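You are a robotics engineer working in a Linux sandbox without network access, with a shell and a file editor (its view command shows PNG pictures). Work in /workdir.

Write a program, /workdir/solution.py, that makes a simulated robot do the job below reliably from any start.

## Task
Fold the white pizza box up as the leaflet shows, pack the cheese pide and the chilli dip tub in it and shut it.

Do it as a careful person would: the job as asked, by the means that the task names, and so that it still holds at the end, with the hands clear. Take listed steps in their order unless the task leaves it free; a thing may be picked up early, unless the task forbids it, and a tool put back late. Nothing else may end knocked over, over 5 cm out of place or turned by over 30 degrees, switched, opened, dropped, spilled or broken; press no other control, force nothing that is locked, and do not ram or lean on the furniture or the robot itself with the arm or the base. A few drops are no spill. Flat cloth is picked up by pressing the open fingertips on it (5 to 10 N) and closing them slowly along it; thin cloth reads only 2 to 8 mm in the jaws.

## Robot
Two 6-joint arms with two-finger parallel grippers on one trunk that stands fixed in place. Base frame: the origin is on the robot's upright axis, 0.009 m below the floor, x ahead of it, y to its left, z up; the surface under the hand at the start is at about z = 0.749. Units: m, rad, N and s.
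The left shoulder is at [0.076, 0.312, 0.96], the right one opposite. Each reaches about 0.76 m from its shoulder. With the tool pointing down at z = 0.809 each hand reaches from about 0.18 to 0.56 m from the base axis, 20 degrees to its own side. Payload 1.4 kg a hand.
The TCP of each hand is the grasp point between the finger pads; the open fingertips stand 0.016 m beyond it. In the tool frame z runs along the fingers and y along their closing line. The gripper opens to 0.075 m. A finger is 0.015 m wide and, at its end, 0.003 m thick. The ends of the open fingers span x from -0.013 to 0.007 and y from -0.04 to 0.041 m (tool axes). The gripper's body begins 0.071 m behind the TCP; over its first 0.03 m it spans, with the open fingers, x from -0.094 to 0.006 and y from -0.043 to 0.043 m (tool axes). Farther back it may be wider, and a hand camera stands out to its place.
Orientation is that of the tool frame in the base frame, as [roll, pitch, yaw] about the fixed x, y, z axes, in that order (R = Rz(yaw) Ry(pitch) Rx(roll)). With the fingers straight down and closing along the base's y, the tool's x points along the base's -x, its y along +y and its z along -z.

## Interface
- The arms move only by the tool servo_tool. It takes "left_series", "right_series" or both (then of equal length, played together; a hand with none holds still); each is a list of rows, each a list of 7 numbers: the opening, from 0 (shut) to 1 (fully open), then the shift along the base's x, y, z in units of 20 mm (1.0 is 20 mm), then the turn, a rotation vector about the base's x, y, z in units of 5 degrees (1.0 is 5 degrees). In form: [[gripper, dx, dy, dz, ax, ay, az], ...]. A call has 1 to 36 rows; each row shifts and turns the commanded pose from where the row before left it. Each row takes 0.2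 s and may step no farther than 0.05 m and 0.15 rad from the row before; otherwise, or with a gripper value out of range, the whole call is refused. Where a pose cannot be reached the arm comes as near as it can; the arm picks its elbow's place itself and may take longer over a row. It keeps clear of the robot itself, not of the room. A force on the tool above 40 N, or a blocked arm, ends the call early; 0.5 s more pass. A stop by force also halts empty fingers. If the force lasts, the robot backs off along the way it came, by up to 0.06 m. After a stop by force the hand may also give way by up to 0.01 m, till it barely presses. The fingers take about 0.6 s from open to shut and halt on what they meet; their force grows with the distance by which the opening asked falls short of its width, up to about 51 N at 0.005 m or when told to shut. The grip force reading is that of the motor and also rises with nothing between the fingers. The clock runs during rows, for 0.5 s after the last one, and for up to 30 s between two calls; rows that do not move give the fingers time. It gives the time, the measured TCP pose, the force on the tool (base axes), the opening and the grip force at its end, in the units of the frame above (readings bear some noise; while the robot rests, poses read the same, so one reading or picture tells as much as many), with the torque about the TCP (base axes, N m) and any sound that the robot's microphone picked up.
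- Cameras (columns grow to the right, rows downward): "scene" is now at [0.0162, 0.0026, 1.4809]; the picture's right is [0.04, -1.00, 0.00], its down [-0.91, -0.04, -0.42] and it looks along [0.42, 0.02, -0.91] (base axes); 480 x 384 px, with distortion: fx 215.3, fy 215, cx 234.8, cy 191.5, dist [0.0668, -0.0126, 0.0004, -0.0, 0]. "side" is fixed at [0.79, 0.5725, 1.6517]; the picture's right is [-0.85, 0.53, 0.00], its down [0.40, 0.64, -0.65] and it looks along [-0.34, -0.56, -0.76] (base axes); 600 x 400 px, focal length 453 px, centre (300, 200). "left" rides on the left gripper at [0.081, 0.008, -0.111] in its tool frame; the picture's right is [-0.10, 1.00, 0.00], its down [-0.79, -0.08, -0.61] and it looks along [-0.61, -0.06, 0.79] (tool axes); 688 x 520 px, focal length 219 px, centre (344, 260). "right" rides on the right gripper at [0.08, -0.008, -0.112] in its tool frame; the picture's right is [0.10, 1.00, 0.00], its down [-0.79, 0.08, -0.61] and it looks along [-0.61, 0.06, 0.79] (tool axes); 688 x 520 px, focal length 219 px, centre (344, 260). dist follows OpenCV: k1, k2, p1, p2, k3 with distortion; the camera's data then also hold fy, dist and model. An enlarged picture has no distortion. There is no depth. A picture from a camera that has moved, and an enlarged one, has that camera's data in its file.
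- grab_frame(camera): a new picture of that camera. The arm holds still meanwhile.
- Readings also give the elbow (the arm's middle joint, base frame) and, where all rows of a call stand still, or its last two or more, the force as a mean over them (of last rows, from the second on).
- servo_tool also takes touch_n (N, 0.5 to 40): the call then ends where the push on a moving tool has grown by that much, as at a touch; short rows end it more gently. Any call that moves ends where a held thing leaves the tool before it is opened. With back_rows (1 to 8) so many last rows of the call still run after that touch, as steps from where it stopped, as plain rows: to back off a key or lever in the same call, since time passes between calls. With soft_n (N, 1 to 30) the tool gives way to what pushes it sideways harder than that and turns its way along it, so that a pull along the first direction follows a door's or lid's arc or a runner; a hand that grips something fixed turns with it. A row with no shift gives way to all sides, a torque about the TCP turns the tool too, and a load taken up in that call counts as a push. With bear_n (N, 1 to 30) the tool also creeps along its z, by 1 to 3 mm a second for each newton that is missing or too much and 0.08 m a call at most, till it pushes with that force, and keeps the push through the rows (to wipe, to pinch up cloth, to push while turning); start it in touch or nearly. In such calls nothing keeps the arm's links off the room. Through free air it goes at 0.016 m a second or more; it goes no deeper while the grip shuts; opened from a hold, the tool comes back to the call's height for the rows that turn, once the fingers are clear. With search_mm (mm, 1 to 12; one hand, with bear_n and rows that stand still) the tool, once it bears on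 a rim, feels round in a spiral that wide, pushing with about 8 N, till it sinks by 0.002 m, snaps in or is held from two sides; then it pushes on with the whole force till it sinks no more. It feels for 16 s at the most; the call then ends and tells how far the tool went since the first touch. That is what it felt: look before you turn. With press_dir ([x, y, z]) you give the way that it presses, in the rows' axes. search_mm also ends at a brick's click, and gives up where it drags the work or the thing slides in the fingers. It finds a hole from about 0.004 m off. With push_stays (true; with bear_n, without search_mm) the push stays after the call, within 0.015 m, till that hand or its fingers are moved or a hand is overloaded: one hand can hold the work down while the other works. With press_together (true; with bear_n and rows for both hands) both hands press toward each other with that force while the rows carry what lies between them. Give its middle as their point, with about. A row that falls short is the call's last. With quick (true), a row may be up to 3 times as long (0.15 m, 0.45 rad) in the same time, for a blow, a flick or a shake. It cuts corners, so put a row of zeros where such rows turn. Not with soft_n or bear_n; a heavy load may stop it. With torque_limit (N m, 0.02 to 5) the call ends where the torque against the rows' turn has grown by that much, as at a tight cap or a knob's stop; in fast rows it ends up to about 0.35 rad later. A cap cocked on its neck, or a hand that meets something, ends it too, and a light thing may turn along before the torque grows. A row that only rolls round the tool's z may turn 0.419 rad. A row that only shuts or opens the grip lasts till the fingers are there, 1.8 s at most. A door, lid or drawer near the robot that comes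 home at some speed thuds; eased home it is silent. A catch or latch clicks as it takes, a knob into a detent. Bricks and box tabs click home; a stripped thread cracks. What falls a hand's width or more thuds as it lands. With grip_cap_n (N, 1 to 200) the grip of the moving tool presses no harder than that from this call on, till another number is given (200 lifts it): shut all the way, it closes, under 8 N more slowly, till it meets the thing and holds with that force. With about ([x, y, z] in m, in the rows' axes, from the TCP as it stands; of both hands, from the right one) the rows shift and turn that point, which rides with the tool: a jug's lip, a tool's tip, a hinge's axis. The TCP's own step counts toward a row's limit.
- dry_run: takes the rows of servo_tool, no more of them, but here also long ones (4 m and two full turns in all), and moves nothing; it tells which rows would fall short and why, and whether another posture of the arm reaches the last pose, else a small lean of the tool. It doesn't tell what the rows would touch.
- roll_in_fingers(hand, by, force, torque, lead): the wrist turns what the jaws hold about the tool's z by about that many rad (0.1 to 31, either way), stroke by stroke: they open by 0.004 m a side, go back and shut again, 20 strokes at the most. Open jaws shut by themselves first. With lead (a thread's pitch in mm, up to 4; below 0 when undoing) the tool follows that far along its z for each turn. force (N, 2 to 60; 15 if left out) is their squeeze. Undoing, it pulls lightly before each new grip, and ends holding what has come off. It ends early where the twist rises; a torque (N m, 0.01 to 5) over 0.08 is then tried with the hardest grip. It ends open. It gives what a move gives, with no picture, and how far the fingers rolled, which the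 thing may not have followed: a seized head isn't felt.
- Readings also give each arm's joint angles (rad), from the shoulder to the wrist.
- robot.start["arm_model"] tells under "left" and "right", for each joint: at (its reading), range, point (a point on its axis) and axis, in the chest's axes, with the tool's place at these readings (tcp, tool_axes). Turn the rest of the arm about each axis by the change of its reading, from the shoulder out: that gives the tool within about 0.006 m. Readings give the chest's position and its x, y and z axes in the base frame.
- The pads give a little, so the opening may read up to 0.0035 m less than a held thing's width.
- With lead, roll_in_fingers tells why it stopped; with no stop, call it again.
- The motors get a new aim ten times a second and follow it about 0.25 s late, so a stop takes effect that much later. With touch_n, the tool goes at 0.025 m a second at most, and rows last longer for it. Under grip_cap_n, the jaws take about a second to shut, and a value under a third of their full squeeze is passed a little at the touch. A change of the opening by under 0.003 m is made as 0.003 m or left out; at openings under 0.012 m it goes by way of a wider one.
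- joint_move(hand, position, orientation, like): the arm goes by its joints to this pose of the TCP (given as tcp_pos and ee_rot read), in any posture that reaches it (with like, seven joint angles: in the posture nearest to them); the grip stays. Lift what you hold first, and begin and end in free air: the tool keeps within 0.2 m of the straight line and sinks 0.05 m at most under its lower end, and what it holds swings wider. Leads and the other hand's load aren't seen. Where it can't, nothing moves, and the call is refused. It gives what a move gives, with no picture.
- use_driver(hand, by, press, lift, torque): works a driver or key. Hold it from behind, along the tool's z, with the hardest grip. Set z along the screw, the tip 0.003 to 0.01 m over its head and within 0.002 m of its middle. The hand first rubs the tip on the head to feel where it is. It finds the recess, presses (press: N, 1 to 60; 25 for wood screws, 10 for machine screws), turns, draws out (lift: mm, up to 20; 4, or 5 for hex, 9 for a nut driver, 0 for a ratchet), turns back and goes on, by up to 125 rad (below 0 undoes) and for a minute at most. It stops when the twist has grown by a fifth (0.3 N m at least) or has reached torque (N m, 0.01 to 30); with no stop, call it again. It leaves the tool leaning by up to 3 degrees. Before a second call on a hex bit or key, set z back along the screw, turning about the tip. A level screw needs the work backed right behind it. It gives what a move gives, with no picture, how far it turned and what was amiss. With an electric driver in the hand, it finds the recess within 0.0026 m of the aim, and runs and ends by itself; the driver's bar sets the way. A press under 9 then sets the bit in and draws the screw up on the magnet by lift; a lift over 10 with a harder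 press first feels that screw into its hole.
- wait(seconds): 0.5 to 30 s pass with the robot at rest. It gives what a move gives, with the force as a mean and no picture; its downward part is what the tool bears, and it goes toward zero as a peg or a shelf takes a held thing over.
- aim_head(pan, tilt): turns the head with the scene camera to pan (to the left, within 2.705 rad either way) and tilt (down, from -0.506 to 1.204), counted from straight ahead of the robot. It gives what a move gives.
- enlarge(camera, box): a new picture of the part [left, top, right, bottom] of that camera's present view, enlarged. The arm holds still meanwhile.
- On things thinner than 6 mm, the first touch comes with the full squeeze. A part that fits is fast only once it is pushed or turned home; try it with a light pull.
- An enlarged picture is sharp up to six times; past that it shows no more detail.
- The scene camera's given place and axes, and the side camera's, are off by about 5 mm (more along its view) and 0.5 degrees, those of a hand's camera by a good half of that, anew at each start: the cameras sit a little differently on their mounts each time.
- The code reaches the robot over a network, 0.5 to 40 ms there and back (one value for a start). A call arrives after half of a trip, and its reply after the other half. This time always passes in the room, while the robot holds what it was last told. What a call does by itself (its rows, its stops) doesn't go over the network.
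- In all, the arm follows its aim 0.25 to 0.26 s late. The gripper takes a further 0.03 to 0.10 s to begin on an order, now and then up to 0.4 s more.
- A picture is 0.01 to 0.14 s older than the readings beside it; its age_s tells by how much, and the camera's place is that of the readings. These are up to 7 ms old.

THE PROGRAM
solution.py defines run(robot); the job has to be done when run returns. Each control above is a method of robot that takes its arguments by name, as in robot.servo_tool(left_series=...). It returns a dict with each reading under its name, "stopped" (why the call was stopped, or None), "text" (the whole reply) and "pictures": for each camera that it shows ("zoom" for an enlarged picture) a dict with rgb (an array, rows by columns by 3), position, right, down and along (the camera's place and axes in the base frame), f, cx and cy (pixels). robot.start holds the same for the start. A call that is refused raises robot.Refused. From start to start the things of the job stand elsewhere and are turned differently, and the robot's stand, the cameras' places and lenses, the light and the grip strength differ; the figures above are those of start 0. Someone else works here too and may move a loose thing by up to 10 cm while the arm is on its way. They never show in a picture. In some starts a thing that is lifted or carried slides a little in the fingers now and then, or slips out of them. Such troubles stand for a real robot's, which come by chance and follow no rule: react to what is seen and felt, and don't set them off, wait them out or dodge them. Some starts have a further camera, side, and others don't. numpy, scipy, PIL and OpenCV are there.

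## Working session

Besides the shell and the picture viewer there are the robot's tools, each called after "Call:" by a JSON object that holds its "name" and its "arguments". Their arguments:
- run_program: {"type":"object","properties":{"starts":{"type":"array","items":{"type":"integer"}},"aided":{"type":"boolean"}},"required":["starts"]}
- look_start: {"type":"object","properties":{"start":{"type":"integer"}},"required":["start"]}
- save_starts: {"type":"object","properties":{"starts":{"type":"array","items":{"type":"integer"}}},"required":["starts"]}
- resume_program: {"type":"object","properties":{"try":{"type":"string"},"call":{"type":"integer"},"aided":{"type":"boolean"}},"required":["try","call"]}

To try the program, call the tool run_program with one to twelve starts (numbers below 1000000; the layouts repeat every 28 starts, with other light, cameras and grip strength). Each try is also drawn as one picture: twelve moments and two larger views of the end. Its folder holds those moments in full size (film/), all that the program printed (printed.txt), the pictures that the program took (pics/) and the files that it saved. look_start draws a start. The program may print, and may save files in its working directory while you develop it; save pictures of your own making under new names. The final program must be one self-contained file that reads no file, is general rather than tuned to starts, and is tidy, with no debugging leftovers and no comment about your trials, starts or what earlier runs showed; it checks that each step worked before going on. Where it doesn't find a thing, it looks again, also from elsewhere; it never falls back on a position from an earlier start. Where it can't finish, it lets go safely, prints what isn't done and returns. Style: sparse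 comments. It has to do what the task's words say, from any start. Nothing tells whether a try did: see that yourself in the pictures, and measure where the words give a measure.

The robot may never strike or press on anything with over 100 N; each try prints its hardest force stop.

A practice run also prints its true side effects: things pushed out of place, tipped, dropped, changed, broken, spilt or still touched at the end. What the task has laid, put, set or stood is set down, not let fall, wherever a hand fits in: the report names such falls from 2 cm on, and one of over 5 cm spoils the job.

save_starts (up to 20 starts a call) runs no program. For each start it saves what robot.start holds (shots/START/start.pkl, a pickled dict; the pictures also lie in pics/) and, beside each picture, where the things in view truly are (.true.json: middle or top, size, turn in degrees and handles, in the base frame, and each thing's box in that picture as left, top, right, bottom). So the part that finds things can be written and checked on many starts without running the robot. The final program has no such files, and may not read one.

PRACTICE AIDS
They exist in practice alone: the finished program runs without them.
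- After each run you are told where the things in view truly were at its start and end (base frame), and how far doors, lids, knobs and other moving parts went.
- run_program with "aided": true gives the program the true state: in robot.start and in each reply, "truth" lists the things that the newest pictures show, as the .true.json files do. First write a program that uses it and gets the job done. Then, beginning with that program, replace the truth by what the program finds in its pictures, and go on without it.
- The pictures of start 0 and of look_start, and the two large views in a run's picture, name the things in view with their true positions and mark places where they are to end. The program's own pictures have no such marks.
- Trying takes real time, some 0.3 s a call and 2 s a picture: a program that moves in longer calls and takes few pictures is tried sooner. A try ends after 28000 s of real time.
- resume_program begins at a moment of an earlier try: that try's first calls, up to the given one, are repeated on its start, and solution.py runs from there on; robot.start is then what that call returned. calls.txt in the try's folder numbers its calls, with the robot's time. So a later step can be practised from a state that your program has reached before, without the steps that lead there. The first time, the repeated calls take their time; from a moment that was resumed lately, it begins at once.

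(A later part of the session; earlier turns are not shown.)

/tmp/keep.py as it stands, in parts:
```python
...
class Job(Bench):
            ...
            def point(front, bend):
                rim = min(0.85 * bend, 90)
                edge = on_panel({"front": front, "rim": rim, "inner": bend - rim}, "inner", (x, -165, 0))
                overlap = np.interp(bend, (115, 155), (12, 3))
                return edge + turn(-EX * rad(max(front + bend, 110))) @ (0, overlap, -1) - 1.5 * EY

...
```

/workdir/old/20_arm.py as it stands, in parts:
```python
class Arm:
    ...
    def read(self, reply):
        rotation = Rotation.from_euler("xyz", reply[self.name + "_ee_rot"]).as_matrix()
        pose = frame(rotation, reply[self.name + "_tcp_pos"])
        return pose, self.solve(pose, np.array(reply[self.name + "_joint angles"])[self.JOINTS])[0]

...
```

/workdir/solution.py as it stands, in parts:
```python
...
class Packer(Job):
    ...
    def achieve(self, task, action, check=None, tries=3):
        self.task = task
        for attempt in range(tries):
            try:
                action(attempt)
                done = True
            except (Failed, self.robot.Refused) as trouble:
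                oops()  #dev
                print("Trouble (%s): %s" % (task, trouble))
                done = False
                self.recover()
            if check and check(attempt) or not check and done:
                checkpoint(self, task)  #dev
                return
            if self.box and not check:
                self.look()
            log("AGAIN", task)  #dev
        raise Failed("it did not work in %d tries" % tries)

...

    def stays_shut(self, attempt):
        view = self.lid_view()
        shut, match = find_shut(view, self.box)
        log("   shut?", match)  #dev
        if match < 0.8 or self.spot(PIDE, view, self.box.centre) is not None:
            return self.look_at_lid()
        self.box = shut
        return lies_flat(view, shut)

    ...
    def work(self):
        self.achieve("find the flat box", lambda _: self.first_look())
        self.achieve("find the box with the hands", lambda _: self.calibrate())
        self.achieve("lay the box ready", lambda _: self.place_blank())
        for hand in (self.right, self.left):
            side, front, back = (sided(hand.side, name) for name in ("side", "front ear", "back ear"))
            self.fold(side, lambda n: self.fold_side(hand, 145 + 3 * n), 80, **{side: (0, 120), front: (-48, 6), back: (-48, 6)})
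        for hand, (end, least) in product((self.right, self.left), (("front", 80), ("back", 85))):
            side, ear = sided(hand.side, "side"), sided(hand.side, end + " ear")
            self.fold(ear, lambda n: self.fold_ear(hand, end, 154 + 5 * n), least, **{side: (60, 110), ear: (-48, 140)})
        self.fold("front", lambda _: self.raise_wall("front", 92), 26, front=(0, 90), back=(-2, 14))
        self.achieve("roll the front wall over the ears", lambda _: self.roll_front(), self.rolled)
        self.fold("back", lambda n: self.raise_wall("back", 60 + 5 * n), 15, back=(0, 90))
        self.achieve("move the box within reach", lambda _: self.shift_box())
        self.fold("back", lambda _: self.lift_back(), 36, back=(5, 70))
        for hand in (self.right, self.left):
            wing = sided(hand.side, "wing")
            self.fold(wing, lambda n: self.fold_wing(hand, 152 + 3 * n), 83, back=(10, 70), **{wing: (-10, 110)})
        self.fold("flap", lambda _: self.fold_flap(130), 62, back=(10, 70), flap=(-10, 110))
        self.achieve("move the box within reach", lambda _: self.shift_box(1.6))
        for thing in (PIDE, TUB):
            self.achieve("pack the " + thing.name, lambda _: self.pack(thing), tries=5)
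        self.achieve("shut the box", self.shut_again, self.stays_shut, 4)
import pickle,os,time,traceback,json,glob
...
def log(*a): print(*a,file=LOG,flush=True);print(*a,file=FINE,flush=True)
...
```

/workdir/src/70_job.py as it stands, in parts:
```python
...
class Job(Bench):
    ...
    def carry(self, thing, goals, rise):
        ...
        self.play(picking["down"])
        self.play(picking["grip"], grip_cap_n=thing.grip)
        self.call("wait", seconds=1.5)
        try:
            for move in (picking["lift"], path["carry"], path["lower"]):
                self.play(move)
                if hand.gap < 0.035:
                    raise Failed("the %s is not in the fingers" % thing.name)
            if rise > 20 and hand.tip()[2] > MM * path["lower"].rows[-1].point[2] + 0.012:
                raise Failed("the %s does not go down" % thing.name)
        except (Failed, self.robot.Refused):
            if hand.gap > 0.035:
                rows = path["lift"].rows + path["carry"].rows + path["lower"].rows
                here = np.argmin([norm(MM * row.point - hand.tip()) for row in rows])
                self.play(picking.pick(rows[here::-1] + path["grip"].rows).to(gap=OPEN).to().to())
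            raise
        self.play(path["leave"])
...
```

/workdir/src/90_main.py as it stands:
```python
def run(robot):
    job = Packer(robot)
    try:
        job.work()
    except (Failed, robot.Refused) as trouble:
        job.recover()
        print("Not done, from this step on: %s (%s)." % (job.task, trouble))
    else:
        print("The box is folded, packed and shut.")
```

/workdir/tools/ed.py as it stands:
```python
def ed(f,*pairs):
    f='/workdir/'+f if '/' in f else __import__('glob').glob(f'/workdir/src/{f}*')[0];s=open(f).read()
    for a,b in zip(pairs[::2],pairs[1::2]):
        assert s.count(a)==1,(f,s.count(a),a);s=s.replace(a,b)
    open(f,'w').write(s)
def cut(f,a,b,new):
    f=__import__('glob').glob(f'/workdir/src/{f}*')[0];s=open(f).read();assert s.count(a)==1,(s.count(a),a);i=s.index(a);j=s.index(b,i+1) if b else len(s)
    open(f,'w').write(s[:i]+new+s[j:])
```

```bash
cd /workdir && for d in runs/084_start* runs/083_start*; do echo -n "$(basename $d | cut -c10-): "; sed -n '/CP.*fold the flap/,/CP.*pack the tub/p' $d/log.txt | grep -E '^ +[lr].(lower|down)' | sed 's/  */ /g;s/([0-9 -]*) e/e/' | tr '\n' '|' | cut -c1-200; echo; done
```

```text
201:  l.down e(1 1 2) F(0 0 -1) | l.down e(1 2 4) F(0 0 -1) | l.lower e(-1 0 12) F(1 0 -4) g47 | l.down e(2 3 4) F(0 0 -1) | l.lower e(0 0 10) F(1 0 -4) g49 | r.down e(1 0 5) F(1 0 -7) | r.lower e(1 1 8) F

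202:  l.down e(-2 2 2) F(-1 0 -1) | l.down e(1 -1 2) F(0 0 -1) | l.lower e(0 -1 3) F(0 0 -1) g49 | r.down e(2 -1 1) F(0 0 0) | r.lower e(2 1 2) F(0 0 -1) g46 RB=86|

203:  l.down e(3 1 2) F(0 0 -1) | l.down e(2 5 3) F(0 -1 -2) | l.lower e(-1 2 3) F(0 0 -1) g49 | r.down e(1 3 3) F(0 -1 -2) | r.lower e(5 3 5) F(0 0 -2) g47 RB=88|

204:  l.down e(2 2 3) F(-1 0 -1) | l.down e(1 -2 3) F(0 0 -1) | l.lower e(0 1 4) F(0 0 -1) g51 | r.down e(-2 -2 1) F(0 0 0) | r.lower e(0 0 1) F(0 0 0) g46 RB=88|

205:  l.down e(-1 2 2) F(0 0 -1) | l.lower e(-2 2 2) F(0 0 -1) g47 | r.down e(1 -1 3) F(0 0 -1) | r.lower e(2 -2 4) F(0 0 -2) g46 RB=89|

206:  l.down e(-1 0 5) F(0 0 -2) | l.down e(-1 1 5) F(0 0 -2) | l.lower e(-1 -2 5) F(0 0 -2) g47 | r.down e(-1 0 3) F(0 0 -1) | r.lower e(1 2 5) F(1 0 -3) g48 |

207:  l.down e(-1 0 3) F(0 0 -1) | l.down e(2 1 5) F(0 0 -2) | l.lower e(0 0 4) F(0 0 -1) g48 | r.down e(4 1 4) F(0 0 -4) | r.lower e(3 1 5) F(0 0 -2) g48 RB=86|

208:  l.down e(0 2 1) F(0 0 -1) | l.down e(1 -1 0) F(0 0 0) | l.lower e(-2 -1 0) F(1 0 0) g48 | r.down e(2 -2 0) F(0 0 0) | r.lower e(2 -3 2) F(0 0 -1) g46 RB=87|

209:  l.down e(6 1 -2) F(0 -1 1) | l.down e(4 3 0) F(0 0 -1) | l.lower e(0 2 0) F(0 0 0) g48 | r.down e(2 4 5) F(0 -1 -2) | r.lower e(2 2 5) F(0 0 -2) g47 |

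210:  l.down e(-2 2 5) F(0 0 -2) | l.down e(2 -2 5) F(0 0 -2) | l.lower e(0 -2 1) F(1 0 -1) g48 | r.down e(0 -1 2) F(1 0 -3) | r.lower e(0 0 5) F(1 1 -3) g47 |

37:  l.down e(0 -2 3) F(0 0 -2) | l.lower e(-1 -2 3) F(1 0 -2) g48 | r.down e(0 -4 3) F(0 0 -1) | r.lower e(0 -4 5) F(0 1 -3) g47 |

48:  l.down e(2 2 3) F(0 0 -1) | l.down e(2 1 6) F(0 0 -1) | l.lower e(4 2 11) F(2 0 -3) g50 | l.down e(0 1 3) F(0 0 -1) g73 | l.lower e(0 6 5) F(0 -2 -4) g49 | r.down e(-3 -1 1) F(0 0 -1) | r.lower e(-1 

33:  l.down e(-2 2 5) F(-1 0 -3) | l.down e(2 -1 6) F(0 0 -2) | l.lower e(1 -1 6) F(1 0 -2) g50 | r.down e(0 1 2) F(0 0 -3) | r.lower e(2 0 8) F(1 1 -4) g46 |

34:  l.down e(-1 4 3) F(0 0 -1) | l.down e(4 -1 1) F(0 0 -1) | l.lower e(2 0 1) F(0 0 0) g49 | r.down e(-1 -1 -1) F(0 0 0) | r.lower e(1 -1 1) F(0 0 -1) g46 |

35:  l.down e(0 0 5) F(-1 0 -3) | l.down e(1 0 5) F(0 0 -2) | l.lower e(-1 -2 6) F(1 0 -3) g48 | r.down e(2 3 2) F(0 -1 -2) | r.lower e(1 2 5) F(0 0 -2) g47 |

36:  l.down e(-1 2 5) F(-1 0 -3) | l.down e(3 -2 3) F(0 0 -1) | l.lower e(1 -1 4) F(0 0 -2) g48 | r.down e(-4 1 -1) F(0 0 0) | r.lower e(0 2 3) F(1 0 -2) g46 |

37: 
38:  l.down e(-1 2 5) F(-1 0 -2) | l.down e(3 3 3) F(0 0 -1) | l.lower e(1 -1 3) F(0 0 -1) g49 | r.down e(1 2 6) F(0 0 -2) | r.lower e(1 1 6) F(0 0 -2) g47 RB=92|

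39:  l.down e(0 2 5) F(0 0 -3) | l.down e(2 0 4) F(0 0 -2) flap=76| l.lower e(1 1 3) F(0 0 -1) g48 | r.down e(2 0 1) F(0 0 0) | r.lower e(1 1 3) F(0 0 -1) g46 RB=85|

41:  l.down e(-1 1 2) F(0 0 -1) | l.down e(3 2 3) F(0 0 -2) | l.lower e(0 1 3) F(0 0 -1) g48 | r.down e(1 0 4) F(0 0 -2) | r.lower e(0 0 6) F(0 0 -2) g47 |

47:  l.down e(1 2 4) F(-1 0 -3) | l.down e(1 -1 4) F(0 0 -1) | l.lower e(0 1 3) F(0 0 -1) g48 | r.down e(-2 -3 5) F(1 0 -3) | r.lower e(-1 0 9) F(1 0 -4) g48 |

48:  l.down e(1 1 2) F(0 0 -1) | l.down e(1 0 5) F(0 0 -1) | l.lower e(3 1 9) F(2 0 -2) g50 | l.down e(0 -1 1) F(0 0 0) g73 | l.lower e(0 4 4) F(0 -2 -2) g49 | r.down e(-4 -2 -2) F(0 0 1) | r.lower e(-1 -

50:  l.down e(1 2 3) F(-1 0 -1) | l.down e(2 3 4) F(1 0 -2) | l.lower e(0 1 5) F(0 0 -2) g49 | r.down e(0 -1 1) F(1 0 -1) | r.lower e(-1 1 3) F(0 0 -1) g47 |

54:  l.down e(0 2 3) F(0 0 -1) | l.down e(-1 0 3) F(0 0 -1) | l.lower e(0 2 3) F(0 -1 -2) g51 | r.down e(-2 1 1) F(0 0 -1) | r.lower e(0 0 4) F(0 0 -2) g47 |
```

```bash
cd /workdir && python3 - <<'E'
exec(open('tools/ed.py').read())
ed('70','''rows[-1].point[2] + 0.012:''','''rows[-1].point[2] + 0.016:''')
E
cat tools/final; cat src/10_math.py src/20_arm.py src/30_box.py
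```

```text
#!/bin/bash
cd /workdir; cat src/*.py | grep -v '#dev$' | cat -s | python3 -c "
import sys,re
s=sys.stdin.read()
s=re.sub(r'\n+(?=(def|class) )','\n\n\n',s)
s=re.sub(r'(\n    [^\n]*)\n+(?=[A-Za-z])',r'\1\n\n\n',s)
open('solution.py','w').write(s.rstrip()+'\n');compile(s,'s','exec')"
import re
from collections import namedtuple
from contextlib import suppress
from itertools import product

import cv2
import numpy as np
from scipy.optimize import least_squares
from scipy.spatial import cKDTree
from scipy.spatial.transform import Rotation

MM = 0.001
EX, EY, EZ = np.eye(3)
rad, deg, norm = np.radians, np.degrees, np.linalg.norm


class Failed(Exception):
    pass


def mm(*values):
    return MM * np.array(values, float)


def turn(vector):
    return Rotation.from_rotvec(vector).as_matrix()


def rotvec(matrix):
    return Rotation.from_matrix(matrix).as_rotvec()


def unit(v):
    return v / np.maximum(norm(v, axis=-1, keepdims=True), 1e-12)


def dot(a, b):
    return (a * b).sum(-1)


def wrap(angle):
    return (angle + np.pi) % (2 * np.pi) - np.pi


def heading(angle):
    return np.stack([np.cos(angle), np.sin(angle), 0 * angle], -1)


def bearing(v):
    return np.arctan2(v[..., 1], v[..., 0])


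def between(rows, marks, wanted):
    return np.transpose([np.interp(wanted, marks, column) for column in rows.T])


def frame(rotation, position):
    T = np.zeros(np.broadcast_shapes(np.shape(rotation)[:-2], np.shape(position)[:-1]) + (4, 4))
    T[..., :3, :3], T[..., :3, 3], T[..., 3, 3] = rotation, position, 1
    return T


def level(position, yaw):
    return frame(turn(np.multiply.outer(yaw, EZ)), position)


def inverse(T):
    return np.linalg.inv(T)


def apply(T, points):
    return np.einsum("...ij,...j->...i", T[..., :3, :3], points) + T[..., :3, 3]


def twist(x):
    return frame(turn(x[3:]), x[:3])


def difference(A, B):
    spin = rotvec(A[..., :3, :3] @ np.swapaxes(B[..., :3, :3], -1, -2))
    return np.concatenate([A[..., :3, 3] - B[..., :3, 3], spin], -1)


def nudged(T, x):
    return frame(turn(x[..., 3:6]) @ T[..., :3, :3], T[..., :3, 3] + x[..., :3])


class Arm:
    """Kinematics and shape of one arm, as its motors read it and as it truly stands."""

    OFFSET, UPPER, FORE, CRANK, LINK = 0.02, 0.264, 0.2522, 0.2401, 0.074
    KNUCKLE = mm(-44, 0, -166.3)
    # Errors: joint zeros, joint sag per N m, shoulder mount, camera mount.
    USUAL = np.r_[[0] * 6, 0.001, 0.0015, 0.008, 0.013, [0] * 12]
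    SPREAD = np.r_[[0.05] * 6, 0.002, 0.003, 0.006, 0.006, [0.008] * 3, [0.015] * 3, [0.003] * 3, [0.006] * 3]

    def __init__(self, start, name):
        model = start["arm_model"][name]
        self.name = name
        self.side = 1 if name == "right" else -1
        self.shoulder = np.r_[model["point"][0][:2], start["chest position"][2]]
        self.limits = np.delete(model["range"], 2, axis=0)
        self.errors = self.USUAL.copy()
        self.sightings = []

    def chain(self, q):
        """The tool's pose, and a point and the direction of each joint's axis."""
        q1, q2, q3, q4, q5, q6 = np.moveaxis(np.asarray(q)[..., None], -2, 0)
        out = heading(-q1[..., 0])
        across = np.cross(EZ, out)

        def link(angle):
            return out * np.sin(angle) + EZ * np.cos(angle)

        pitch = q2 + q3 + q4
        root = self.shoulder + self.OFFSET * out
        elbow = root + self.UPPER * link(q2)
        wrist = elbow + self.FORE * link(q2 + q3 - self.CRANK)
        knuckle = wrist + self.LINK * link(pitch)
        swing = link(pitch - np.pi / 2)
        z = link(pitch) * np.sin(q5) - across * np.cos(q5)
        x = np.cross(z, swing) * np.sin(q6) - swing * np.cos(q6)
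        R = np.stack([x, np.cross(z, x), z], -1)
        points = np.stack([self.shoulder + 0 * out, root, elbow, wrist, knuckle, knuckle], -2)
        axes = np.stack([0 * out - EZ, across, across, across, swing, -z], -2)
        return frame(R, knuckle - R @ self.KNUCKLE), points, axes

    def solve(self, T):
        """Joint angles for a pose as read, and their margin (negative out of reach)."""
        x, z = T[..., :3, 0], T[..., :3, 2]
        knuckle = apply(T, self.KNUCKLE) - self.shoulder
        out = heading(bearing(knuckle))
        q5 = np.arccos(np.clip(dot(z, np.cross(out, EZ)), -1, 1))
        pitch = np.arctan2(dot(z, out), z[..., 2]) % (2 * np.pi)
        reach = dot(knuckle, out) - self.OFFSET - self.LINK * np.sin(pitch)
        height = knuckle[..., 2] - self.LINK * np.cos(pitch)
        stretch = (reach ** 2 + height ** 2 - self.UPPER ** 2 - self.FORE ** 2) / (2 * self.UPPER * self.FORE)
        bend = np.arccos(np.clip(stretch, -1, 1))
        q2 = np.arctan2(reach, height) - np.arctan2(self.FORE * np.sin(bend), self.UPPER + self.FORE * np.cos(bend))
        q3 = bend + self.CRANK
        swing = EZ * np.sin(pitch)[..., None] - out * np.cos(pitch)[..., None]
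        q6 = np.arctan2(dot(x, np.cross(z, swing)), -dot(x, swing))
        q = np.stack([-bearing(knuckle), q2, q3, pitch - q2 - q3, q5, q6], -1)
        margin = np.minimum(q - self.limits[:, 0], self.limits[:, 1] - q).min(-1)
        return q, np.minimum(margin, 2 * (0.95 - stretch))

    def load(self, q):
        T, p, axes = self.chain(q)
        p = np.moveaxis(p, -2, 0)
        centres = [(p[1] + p[2]) / 2, (p[2] + p[3]) / 2, p[4] + 0.04 * axes[..., 4, :],
                   p[4] + 0.035 * T[..., :3, 2], p[4] + 0.075 * T[..., :3, 2]]
        parts = list(zip([12.7, 9.8, 4.4, 3.9, 6.9], centres))
        levers = np.stack([sum(w * (c - p[j]) for w, c in parts[j - 1:]) for j in range(1, 5)], -2)
        return np.cross(levers, axes[..., 1:5, :])[..., 2]

    def true_pose(self, q, errors=None):
        e = self.errors if errors is None else errors
        bent = q + e[:6]
        bent[..., 1:5] += e[6:10] * self.load(q)
        mount = frame(np.eye(3), self.shoulder)
        return mount @ twist(e[10:16]) @ inverse(mount) @ self.chain(bent)[0]

    def joints_for(self, goal):
        """Joint readings at which the tool truly has this pose, and their margin."""
        asked = goal
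        for _ in range(4):
            q = self.solve(asked)[0]
            asked = goal @ inverse(self.true_pose(q)) @ self.chain(q)[0]
        return self.solve(asked)

    def calibrate(self):
        """Fit the errors to the sightings: (joints, camera on tool, box in camera, true box, weights)."""
        q, mounts, seen, true, weights = map(np.array, zip(*self.sightings))

        def residuals(x):
            e = self.USUAL + x * self.SPREAD
            misses = difference(self.true_pose(q, e) @ mounts @ twist(e[16:]) @ seen, true)
            return np.r_[(np.einsum("nij,nj->ni", weights, misses) * trust[:, None]).ravel(), x]

        trust = np.ones(len(q))
        x = (self.errors - self.USUAL) / self.SPREAD
        for _ in range(4):
            fit = least_squares(residuals, x, max_nfev=4)
            x = fit.x
            misses = norm(fit.fun[:-len(x)].reshape(-1, 6), axis=1) / trust
            trust = 1 / np.hypot(1, misses / max(3, np.median(misses)))
        self.errors = self.USUAL + x * self.SPREAD
        return misses

    def balls(self, q, gaps):
        """Balls that fill the arm at each posture: centres, radii, and height above the fingertips."""
        rows = []
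        for finger in (1, -1):
            for z, back, r in ((14, -8, 2), (7, -11, 3), (0, -14, 4), (-8, -18, 5), (-17, -23, 6), (-30, -32, 8),
                               (-45, -48, 11), (-60, -92, 12)):
                rows += [(x, finger * r, z, r, finger) for x in np.linspace(6 - r, back + r, 3 if z > -50 else 5)]
        rows += [(x, y, -83, 12, 0) for x in np.linspace(-6, -82, 4) for y in (-31, 0, 31)]
        rows += [(-44, 0, z, 30, 0) for z in np.linspace(-110, -175, 4)]
        rows += [(x, -self.side * x / 10, -125, 7, 0) for x in range(0, 71, 14)] + [(90, -9 * self.side, -123, 18, 0)]
        rows = np.array(rows, float)
        T, p, axes = self.chain(q)
        true = self.true_pose(q)
        hand = apply(true[:, None], MM * rows[:, :3] + np.multiply.outer(np.outer(gaps, rows[:, 4]) / 2, EY))
        hump = p[:, 2] + 0.05 * np.cross(unit(p[:, 3] - p[:, 2]), axes[:, 2])
        links = [p[:, 4] + s * axes[:, 4] for s in (0.04, 0.06)] + [p[:, 3] + s * axes[:, 3] for s in (-0.015, 0.015)]
        links += list(np.linspace(p[:, 3], hump, 8)) + list(np.linspace(p[:, 2], p[:, 1], 7)[:4])
        links = apply((true @ inverse(T))[:, None], np.stack(links, 1))
        count = links.shape[1]
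        return (np.concatenate([hand, links], 1), MM * np.r_[rows[:, 3], [30] * count],
                MM * np.r_[16 - rows[:, 2], [250] * count])


CARD = 0.003
Panel = namedtuple("Panel", "parent corners pivot out axis")


def sided(side, name):
    return ("right " if side > 0 else "left ") + name


def lay_out():
    """The blank's panels, lying flat: x to the right, y toward the lid. A panel's first edge is its crease."""
    def across(near, far):
        return [(-near[0], near[1]), near, far, (-far[0], far[1])]

    shapes = {"base": (None, across((121.5, -71.5), (121.5, 71.5))),
              "front": ("base", across((123, -71.5), (123, -116.5))),
              "rim": ("front", across((118.5, -116.5), (118.5, -123.4))),
              "inner": ("rim", across((118.5, -123.4), (115.8, -165.1))),
              "back": ("base", across((121.2, 71.5), (121.2, 116.5))),
              "lid": ("back", across((117.5, 116.5), (117.5, 249.5))),
              "flap": ("lid", across((111.6, 249.5), (100.2, 285.4)))}
    for s in (1, -1):
        for name, parent, corners in (
                ("side", "base", [(121.5, -68.2), (121.5, 68.2), (166.5, 68.2), (166.5, -68.2)]),
                ("front ear", sided(s, "side"),
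                 [(125.3, -68.2), (164.4, -68.2), (164.4, -105.7), (154.7, -125.6), (125.3, -125.6)]),
                ("back ear", sided(s, "side"),
                 [(125.3, 68.2), (164.4, 68.2), (164.4, 101.1), (154.1, 120.8), (125.3, 120.8)]),
                ("wing", "lid", [(117.5, 123.5), (117.5, 242.3), (153.7, 227.9), (153.7, 163.7), (146, 148.6),
                                 (139, 137.9), (130, 128.7), (124.5, 125)])):
            shapes[sided(s, name)] = (parent, [(s * x, y) for x, y in corners])
    panels = {}
    for name, (parent, corners) in shapes.items():
        corners = np.c_[MM * np.array(corners), np.full(len(corners), CARD / 2)]
        out = np.cross(unit(corners[1] - corners[0]), EZ)
        pivot = corners[:2].mean(0)
        if out @ (corners[2] - pivot) > 0:
            corners = corners[::-1]
        else:
            out = -out
        panels[name] = Panel(parent, corners, pivot, out, np.cross(out, EZ))
    return panels


PANELS = lay_out()
NAMES = list(PANELS)


def within(corners, points, grow=0.0):
    outward = unit(np.cross(np.roll(corners, -1, 0) - corners, EZ))
    return (points @ outward.T - dot(corners, outward) < grow).all(-1)


def carries(name, other):
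    return other is not None and (other == name or carries(name, PANELS[other].parent))


def sample_edges(step=0.004):
    """Points along the panels' edges: owner, place, outward direction, and whether the card is cut there."""
    found = []
    slots = [np.c_[mm((x, -66.8), (x, -61.6), (x + 36.8, -61.6), (x + 36.8, -66.8)), [CARD / 2] * 4]
             for x in (-85.8, 49)]
    for owner, corners, hole in [(i, p.corners, False) for i, p in enumerate(PANELS.values())] + [
            (0, slot, True) for slot in slots]:
        for a, b in zip(corners, np.roll(corners, -1, 0)):
            out, count = unit(np.cross(b - a, EZ)), int(norm(b - a) / step)
            for point in a + np.outer((np.arange(count) + 0.5) / count, b - a):
                if NAMES[owner] == "inner" and out[1] < -0.9 and 0.05 < abs(point[0]) < 0.085:
                    point = point + 0.0031 * out
                joined = any(within(p.corners, point + 0.0005 * out) for p in PANELS.values())
                found.append((owner, point, out, hole or not joined))
    return map(np.array, zip(*found))


EDGE_OWNER, EDGE_POINT, EDGE_OUT, EDGE_CUT = sample_edges()
CARRIED = np.array([[carries(a, b) for b in NAMES] for a in NAMES])
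GRID = np.array(list(product(np.arange(-0.164, 0.17, 0.008), np.arange(-0.16, 0.29, 0.008), [CARD / 2])))
FACE_POINTS = [np.r_[GRID[within(p.corners, GRID)], EDGE_POINT[EDGE_OWNER == i]] for i, p in enumerate(PANELS.values())]


class Box:
    """Where the box lies, and how far each panel is folded (degrees)."""

    def __init__(self, pose, angles=None):
        self.pose = pose
        self.angles = {**dict.fromkeys(NAMES, 0.0), **(angles or {})}
        frames = {None: pose}
        for name, p in PANELS.items():
            R = turn(p.axis * rad(self.angles[name]))
            frames[name] = frames[p.parent] @ frame(R, p.pivot - R @ p.pivot)
        self.frames = np.array([frames[name] for name in NAMES])
        self.centre, self.yaw = pose[:3, 3], bearing(pose[:3, 0])

    def __getitem__(self, name):
        return self.angles[name]

    def folded(self, angles):
        return Box(self.pose, {**self.angles, **angles})

    def seen_from(self, side):
        """The box in its own frame, mirrored so that this side is the right one."""
        swap = {"left": sided(-side, ""), "right": sided(side, "")}
        names = (name.partition(" ") for name in NAMES)
        return Box(np.eye(4), {swap.get(a, a) + c: self[a + b + c] for a, b, c in names})

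    def frame_of(self, name):
        return self.frames[NAMES.index(name)]

    def face(self, name):
        return apply(self.frame_of(name), FACE_POINTS[NAMES.index(name)])

    def cloud(self, without=()):
        return np.vstack([self.face(name) for name in NAMES if not any(carries(other, name) for other in without)])

    def depths(self, eye, points):
        """Where the line of sight through each point meets each panel: 1 at the point, inf if it misses."""
        found = []
        for T, panel in zip(inverse(self.frames), PANELS.values()):
            origin = apply(T, eye)
            rays = apply(T, points) - origin
            depth = (CARD * (origin[2] > 0) - origin[2]) / (rays[:, 2] + 1e-12)
            hit = (depth > 0) & within(panel.corners, origin + rays * depth[:, None], 0.0003)
            found.append(np.where(hit, depth, np.inf))
        return np.array(found)

    def cuts(self, eye):
        """The cut edges that show their brown core: index and place."""
        T = self.frames[EDGE_OWNER]
        points, out = apply(T, EDGE_POINT), np.einsum("nij,nj->ni", T[:, :3, :3], EDGE_OUT)
        depths = np.where(np.arange(len(NAMES))[:, None] == EDGE_OWNER, np.inf, self.depths(eye, points))
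        keep = np.flatnonzero(EDGE_CUT & (dot(out, unit(eye - points)) > 0.45) & (depths.min(0) > 0.999))
        return keep, points[keep]

    def outline(self, eye, skip=()):
        """The edges at which white card is seen to end: index, place and outward direction."""
        T = self.frames[EDGE_OWNER]
        normal, out = T[:, :3, 2], np.einsum("nij,nj->ni", T[:, :3, :3], EDGE_OUT)
        points = apply(T, EDGE_POINT)
        sight = unit(eye - points)
        facing = dot(normal, sight)
        points = points + normal * np.sign(facing)[:, None] * CARD / 2
        seen = (self.depths(eye, points - 0.001 * out).min(0) > 0.999) & (abs(facing) > 0.08)
        seen &= normal[:, 2] * np.sign(facing) > -0.1
        seen &= ~CARRIED[[NAMES.index(name) for name in skip]].any(0)[EDGE_OWNER]
        band = dot(out, sight) > 0.25
        against_table = np.isinf(self.depths(eye, points + 0.003 * out).min(0))
        slot = (EDGE_OWNER == 0) & EDGE_CUT
        keep = np.flatnonzero(seen & ((EDGE_CUT & band) | (against_table & ~band) | slot))
        return keep, points[keep], out[keep]
```

```bash
cd /workdir && sed -n '1,/^def find_lid/p' src/40_vision.py
```

```text
class View:
    """A picture and the camera that took it."""

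    def __init__(self, picture, correction=np.eye(4), gains=(1, 1, 1)):
        axes = turn(rotvec(np.array([picture["right"], picture["down"], picture["along"]]).T))
        self.given = frame(axes, picture["position"])
        self.pose = correction @ self.given
        self.focal = np.array([picture["f"], picture.get("fy", picture["f"])])
        self.middle = np.array([picture["cx"], picture["cy"]])
        self.distortion = picture.get("dist", [0] * 5)
        self.rgb = cv2.GaussianBlur(np.asarray(picture["rgb"], np.float32), (0, 0), 0.7) * np.float32(gains) + 8
        r, g, b = self.rgb.transpose(2, 0, 1)
        self.greenness = np.clip(1 - np.maximum(r, b) / g, 0, 0.25)
        greenish = (self.greenness > 0.06) & (g > 1.15 * b) & (g > 30)
        usual = np.median(np.r_[self.greenness[greenish], 0.12])
        self.green = (greenish & (self.greenness > 0.45 * usual)).astype(np.float32)
        self.card = ((self.rgb.min(2) > 0.68 * self.rgb.max(2)) & (b > 40)) * (1 - self.green)
        self.white = self.card * (b > 85)
        self.paleness = np.log(b) - 2 * self.greenness
        brown = cv2.morphologyEx(cv2.GaussianBlur(np.log(r / b), (0, 0), 0.8), cv2.MORPH_TOPHAT, np.ones((7, 7)))
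        self.cuts = cv2.dilate(np.clip(brown / 0.06 - 0.5, 0, 1), np.ones((2, 2)))

    @property
    def eye(self):
        return self.pose[:3, 3]

    def project(self, points):
        p = (points - self.eye) @ self.pose[:3, :3]
        xy = np.clip(p[..., :2] / np.maximum(p[..., 2:], 1e-3), -1.7, 1.7)
        r2 = dot(xy, xy)[..., None]
        k1, k2, _, _, k3 = self.distortion
        return self.middle + self.focal * xy * (1 + k1 * r2 + k2 * r2 ** 2 + k3 * r2 ** 3)

    def at(self, image, points):
        return sample(image, self.project(points))


def sample(image, pixels):
    if not pixels.size:
        return np.zeros(pixels.shape[:-1] + image.shape[2:])
    grid = (pixels - 0.5).astype(np.float32).reshape(-1, pixels.shape[-2], 2)
    return cv2.remap(image, grid, None, cv2.INTER_LINEAR).reshape(pixels.shape[:-1] + image.shape[2:])


def edge_pixels(view, box, skip=()):
    """The box's outline in a view: index, place, pixel, and outward direction in the picture."""
    index, points, out = box.outline(view.eye, skip)
    pixels = view.project(points)
    along = view.project(points + 0.001 * np.cross(out, box.frames[EDGE_OWNER[index], :3, 2])) - pixels
    normal = unit(along[:, ::-1] * [-1, 1])
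    return index, points, pixels, normal * np.sign(dot(normal, view.project(points + 0.001 * out) - pixels))[:, None]


def edge_profiles(view, pixels, normal, offsets):
    """How sharply card ends at these offsets from each pixel."""
    n = normal[:, None]
    line = pixels[:, None] + n * offsets[:, None]
    inside = ((line > 5) & (line < np.array(view.white.shape[::-1]) - 5)).all(-1)
    step = sample(view.paleness, line - n) - sample(view.paleness, line + n)
    step *= sample(view.rgb[..., 2].copy(), line) / (sample(view.rgb[..., 2].copy(), line - 2.5 * n) + 1)
    step = np.maximum(step, 2 * (sample(view.greenness, line + n) - sample(view.greenness, line - n)))
    return step * inside * (sample(view.card, line - 2.5 * n) > 0.5)


Fit = namedtuple("Fit", "box doubt share count")


def fit_box(view, box, spread, free=(), reaches=(8, 5, 3, 2, 2), skip=()):
    """Lay the box's outline on the edges in the view. Spread: how far its pose may be off; free: panels to turn."""
    spreads = np.r_[spread, [rad(10) * (name in free) for name in NAMES]]
    x, first = np.zeros(len(spreads)), box
    for reach in reaches:
        pivots = apply(box.frames, np.array([p.pivot for p in PANELS.values()]))
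        axes = np.einsum("nij,nj->ni", box.frames[:, :3, :3], [p.axis for p in PANELS.values()])
        offsets = np.arange(-reach, reach + 0.01, 0.25)
        index, points, pixels, normal = edge_pixels(view, box, skip)
        step = edge_profiles(view, pixels, normal, offsets)
        misses = offsets[(step * (1 - 0.3 * (offsets / reach) ** 2)).argmax(1)]
        good = (step.max(1) > 0.08) & (abs(misses) < reach)
        pull = np.stack([dot(view.project(points + 1e-4 * e) - pixels, normal) for e in np.eye(3)], 1) / 1e-4
        swing = dot(np.cross(axes, points[:, None] - pivots), pull[:, None]) * CARRIED.T[EDGE_OWNER[index]]
        slopes, misses = np.c_[pull, np.cross(points - box.centre, pull), swing][good], misses[good]
        J, change = slopes * spreads, np.zeros(len(x))
        for scale in np.geomspace(reach, reach / 5, 5):
            trust = 1 / (1 + ((misses - J @ change) / scale) ** 2) / max(1, reach / 3) ** 2
            change = np.linalg.solve(J.T * trust @ J + np.eye(len(x)), J.T * trust @ misses - x)
        x += change
        moved = x * spreads
        box = Box(nudged(first.pose, moved), {name: first[name] + a for name, a in zip(NAMES, deg(moved[6:]))})
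    count = (abs(misses - J @ change) < 1).sum()
    doubt = inverse(slopes.T * trust @ slopes + np.diag(np.r_[[0.1] * 6, spreads[6:] + 1e-5] ** -2))
    return Fit(box, doubt[:6, :6], count / max(len(index), 1), count)


class Plan:
    """A level square about a centre, as seen from above."""

    def __init__(self, view, centre, half, cell):
        self.centre, self.cell, self.count = np.array(centre), cell, int(half / cell)
        self.points = self.centre + self.patch(half)
        self.rgb, self.green, self.white = (view.at(image, self.points) for image in (view.rgb, view.green, view.white))

    def patch(self, half):
        n = int(half / self.cell)
        return self.cell * np.moveaxis(np.mgrid[-n:n + 1, -n:n + 1, :1], 0, -1)[:, :, 0]

    def at(self, image, points):
        cells = np.clip(np.round((points - self.centre) / self.cell).astype(int) + self.count, 0, 2 * self.count)
        return image[cells[..., 0], cells[..., 1]]

    def distance_to(self, mask):
        outside, inside = (cv2.distanceTransform(m.astype(np.uint8), cv2.DIST_L2, 5) for m in (~mask, mask))
        return self.cell * (np.minimum(outside, 1e3) - np.minimum(inside, 1e3))

    def match(self, layers, yaws=(0,)):
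        """The best sum of (image, template) pairs over all places and yaws: score and pose."""
        best = (-np.inf,)
        for yaw in yaws:
            score = 0
            for image, template in layers:
                spin = cv2.getRotationMatrix2D((len(template) // 2,) * 2, float(yaw), 1)
                template = cv2.warpAffine(np.float32(template), spin, template.shape)
                score += cv2.filter2D(np.float32(image), -1, template, borderType=cv2.BORDER_CONSTANT)
            best = max(best, (score.max(), np.unravel_index(score.argmax(), score.shape), yaw))
        return best[0], level(self.points[best[1]], rad(best[2]))


def mean_over(mask):
    return mask / mask.sum()


def covers(points, grow=0.0):
    return np.any([within(p.corners, points, grow) for p in PANELS.values()], axis=0)


def whole_table(view, height):
    return Plan(view, (0.4, 0, height), 0.72, 0.004)


def find_blank(view, height):
    plan = whole_table(view, height)
    patch = plan.patch(0.33)
    card = covers(patch, 0.001)
    shape = np.where(plan.distance_to(card) < -0.025, 0.3, 2.0 * card - covers(patch, 0.025))
    return Box(plan.match([(plan.white - plan.green, shape)], range(0, 360, 4))[1])


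def find_tub(plan):
    """The pose of the tub, a red label in a white ring, if the plan shows it."""
    r, g, b = plan.rgb.transpose(2, 0, 1) + 1
    red = np.clip(4 * (r - g) / r - 0.6, 0, 1) * (g - b < 0.2 * r) * (r > 60)
    radius = norm(plan.patch(0.036), axis=-1)
    label, ring, around = (mean_over((radius >= a) & (radius < b)) for a, b in mm((0, 16), (17, 24), (25, 35)))
    score, pose = plan.match([(red, label - ring), (plan.white, ring - label - 0.2 * around), (plan.green, -label - ring)])
    return pose if score > 0.6 else None


def find_pide(plan):
    """The pose of the pide, a boat of yellow cheese in a darker crust, if the plan shows it."""
    r, g, b = plan.rgb.transpose(2, 0, 1) + 1
    warm = (b < 0.8 * r) & (g < 1.05 * r) & (g > 1.15 * b) & (r > 50)
    x, y, _ = np.moveaxis(plan.patch(0.1), -1, 0) / MM
    cheese, inner, outer = (abs(y) / width + (x / length) ** 2 < 1 for length, width in ((70, 15), (76, 18), (95, 27)))
    cheese, crust = mean_over(cheese), mean_over(outer & ~inner)
    layers = [(warm * (g / r - 0.4), cheese), (warm * (1.1 - g / r), crust)]
    score, pose = plan.match(layers, np.arange(0, 180, 1.25 * plan.cell / MM))
    return pose if score - 0.7 > (0.08 if plan.cell < 0.002 else 0.02) else None


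def white_balance(view, box):
    colours = view.at(view.rgb, box.cloud())[view.at(view.white, box.cloud()) > 0.9] - 8
    colour = np.median(colours, 0) if len(colours) > 50 else np.ones(3)
    return colour.mean() / colour


def best_move(view, box, moves, blur, skip=()):
    """The one of these moves after which the box's outline has card inside it and table outside it."""
    _, points, _, normal = (column[::3] for column in edge_pixels(view, box, skip))
    pixels = view.project(apply(moves[:, None], points))
    inner, outer = (pixels + s * normal * view.focal / norm(points - view.eye, axis=1)[:, None] for s in (-blur, blur))
    score = dot(sample(view.card, inner), sample(view.green, outer)) - sample(view.green, inner).sum(-1)
    return Box(moves[score.argmax()] @ box.pose, box.angles)


def camera_turns(view, span):
    turns = turn(rad(list(product(np.linspace(-span, span, 7), repeat=3))))
    return frame(turns, view.eye - turns @ view.eye)


def slides(box, span, count):
    steps = np.linspace(-span, span, count)
    x, y, yaw = np.array(list(product(steps, steps, 5 * steps))).T
    return box.pose @ level(np.c_[x, y, 0 * x], yaw) @ inverse(box.pose)


def support(view, box, name):
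    """How well the view bears out this panel and those that hang on it."""
    carried = CARRIED[NAMES.index(name)]
    faces = np.vstack([apply(T, points) for T, points, moves in zip(box.frames, FACE_POINTS, carried) if moves])
    index, _, pixels, normal = edge_pixels(view, box)
    step = edge_profiles(view, pixels, normal, np.arange(-1.5, 1.6, 0.75))
    cuts, points = box.cuts(view.eye)
    edges = (np.clip(step.max(1) / 0.2, 0, 1) - 0.35)[carried[EDGE_OWNER[index]] & ~np.isin(index, cuts)]
    cores = (view.at(view.cuts, points) - 0.35)[carried[EDGE_OWNER[cuts]]]
    return edges.sum() + 2 * cores.sum() - 0.5 * view.at(view.green, faces).sum()


def find_angle(view, box, name, low, high):
    for step in (4.0, 1.5):
        box = max((box.folded({name: angle}) for angle in np.arange(low, high + 0.1, step)), key=lambda b: support(view, b, name))
        low, high = box[name] - 3, box[name] + 3
    return box


def find_box(view, box, ranges):
    """The box near where it was, and the angles of the panels for which ranges are given."""
    spread, fits = [0.01, 0.01, 0, 0, 0, 0.05], []
    guess = best_move(view, box, slides(box, 0.028, 15), 0.004, [name for name, (a, b) in ranges.items() if b - a > 20])
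    for offset in (0, -7, 7, -14, 14):
        box = Box(guess.pose @ level(mm(0, offset, 0), 0.0), guess.angles)
        box = fit_box(view, box, spread, reaches=(5, 3, 2), skip=ranges).box
        for name, span in ranges.items():
            box = find_angle(view, box, name, *span)
        fits.append(fit_box(view, box, spread, ranges, (3, 2, 2)))
        if fits[-1].share > 0.85:
            break
    return max(fits, key=lambda fit: fit.share)


def find_lid(view, box):
```

```bash
cd /workdir && python3 - <<'E'
exec(open('tools/ed.py').read())
ed('20','''        self.errors = self.USUAL + x * self.SPREAD
        return misses
''','''        self.errors = self.USUAL + x * self.SPREAD
''')
ed('10','''import re
from collections''','''"""Fold the pizza box as its leaflet shows, pack the pide and the dip tub, and shut the lid."""
import re
from collections''')
E
tools/final && python3 - <<'E'
import ast,re,collections
s=open('/workdir/solution.py').read();t=ast.parse(s)
words=collections.Counter(re.findall(r'\w+',s))
for n in ast.walk(t):
    if isinstance(n,(ast.FunctionDef,ast.ClassDef)) and words[n.name]<2 and not n.name.startswith('__'): print('unused',n.name)
    if isinstance(n,ast.Attribute) and isinstance(n.ctx,ast.Store) and not any(isinstance(m,ast.Attribute) and m.attr==n.attr and isinstance(m.ctx,ast.Load) for m in ast.walk(t)): print('attr',n.attr)
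    if isinstance(n,ast.FunctionDef):
        loads={m.id for m in ast.walk(n) if isinstance(m,ast.Name) and isinstance(m.ctx,ast.Load)}
        for v in {m.id for m in ast.walk(n) if isinstance(m,ast.Name) and isinstance(m.ctx,ast.Store)}|{a.arg for a in n.args.args}:
            if v not in loads and v not in('_','self'): print('local',n.name,v)
for n in t.body:
    if isinstance(n,ast.Assign):
        for m in ast.walk(n.targets[0]):
            if isinstance(m,ast.Name) and words[m.id]<2: print('const',m.id)
L=s.split('\n');print(len(L),max(map(len,L)),sum(len(l)>120 for l in L),sum(len(l)>130 for l in L))
print([l for l in L if '#' in l or 'log(' in l and 'np.log' not in l or 'open(' in l])
E
python3 -m pyflakes solution.py 2>&1 | head -3; grep -n -B3 -A3 '^Fit = \|^PANELS = \|^EDGE_OWNER, \|^LEANS\|^OPEN\|^Thing' solution.py | cut -c1-60 | head -50
```

```text
unused run
local stays_shut attempt
1809 130 27 0
['    # Errors: joint zeros, joint sag per N m, shoulder mount, camera mount.']
python3.13: No module named pyflakes
253-    return panels
254-
255-
256:PANELS = lay_out()
257-NAMES = list(PANELS)
258-
259-
--
283-    return map(np.array, zip(*found))
284-
285-
286:EDGE_OWNER, EDGE_POINT, EDGE_OUT, EDGE_CUT = sample_edge
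287-CARRIED = np.array([[carries(a, b) for b in NAMES] for a
288-GRID = np.array(list(product(np.arange(-0.164, 0.17, 0.0
289-FACE_POINTS = [np.r_[GRID[within(p.corners, GRID)], EDGE
--
424-    return step * inside * (sample(view.card, line - 2.5
425-
426-
427:Fit = namedtuple("Fit", "box doubt share count")
428-
429-
430-def fit_box(view, box, spread, free=(), reaches=(8, 5, 3
--
621-    return (light < 0.82 * np.median(light)).sum() < 11
622-
623-
624:OPEN = 75
625-FINGERTIP = 0.016
626-STIFFNESS = np.array([80, 80, 80, 10, 10, 10.0])
627-FLEX = 0.001 * np.array([1, 1, 1.5, 9, 13, 13])
--
895-                hand.astray = False
896-
897-
898:Thing = namedtuple("Thing", "name find foot height size 
899-TUB = Thing("tub", find_tub, 0.0, 0.032, (0.025, 0.025),
900-PIDE = Thing("pide", find_pide, 0.005, 0.017, (0.095, 0.
901-BLANK_MIDDLE = mm(0, 54, 0)
--
1059-                raise Failed("the %s hand's camera does
1060-
1061-
1062:LEANS = sorted(product((0, 12, 24, 36), (0, 12, 24, 36)
1063-LID_REST = 17
1064-
1065-
```

```bash
cd /workdir && python3 - <<'E'
exec(open('tools/ed.py').read())
ed('80','''            except (Failed, self.robot.Refused) as trouble:''','''            except (Failed, ValueError, self.robot.Refused) as trouble:''','def stays_shut(self, attempt):','def stays_shut(self):','self.shut_again, self.stays_shut, 4)','self.shut_again, lambda _: self.stays_shut(), 4)')
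ed('90','''    except (Failed, robot.Refused) as trouble:''','''    except (Failed, ValueError, robot.Refused) as trouble:''')
E
tools/final && cp solution.py old/final_085.py && tail -30 solution.py
```

```text
        for hand in (self.right, self.left):
            side, front, back = (sided(hand.side, name) for name in ("side", "front ear", "back ear"))
            self.fold(side, lambda n: self.fold_side(hand, 145 + 3 * n), 80, **{side: (0, 120), front: (-48, 6), back: (-48, 6)})
        for hand, (end, least) in product((self.right, self.left), (("front", 80), ("back", 85))):
            side, ear = sided(hand.side, "side"), sided(hand.side, end + " ear")
            self.fold(ear, lambda n: self.fold_ear(hand, end, 154 + 5 * n), least, **{side: (60, 110), ear: (-48, 140)})
        self.fold("front", lambda _: self.raise_wall("front", 92), 26, front=(0, 90), back=(-2, 14))
        self.achieve("roll the front wall over the ears", lambda _: self.roll_front(), self.rolled)
        self.fold("back", lambda n: self.raise_wall("back", 60 + 5 * n), 15, back=(0, 90))
        self.achieve("move the box within reach", lambda _: self.shift_box())
        self.fold("back", lambda _: self.lift_back(), 36, back=(5, 70))
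        for hand in (self.right, self.left):
            wing = sided(hand.side, "wing")
            self.fold(wing, lambda n: self.fold_wing(hand, 152 + 3 * n), 83, back=(10, 70), **{wing: (-10, 110)})
        self.fold("flap", lambda _: self.fold_flap(130), 62, back=(10, 70), flap=(-10, 110))
        self.achieve("move the box within reach", lambda _: self.shift_box(1.6))
        for thing in (PIDE, TUB):
            self.achieve("pack the " + thing.name, lambda _: self.pack(thing), tries=5)
        self.achieve("shut the box", self.shut_again, lambda _: self.stays_shut(), 4)


def run(robot):
    job = Packer(robot)
    try:
        job.work()
    except (Failed, ValueError, robot.Refused) as trouble:
        job.recover()
        print("Not done, from this step on: %s (%s)." % (job.task, trouble))
    else:
        print("The box is folded, packed and shut.")
```

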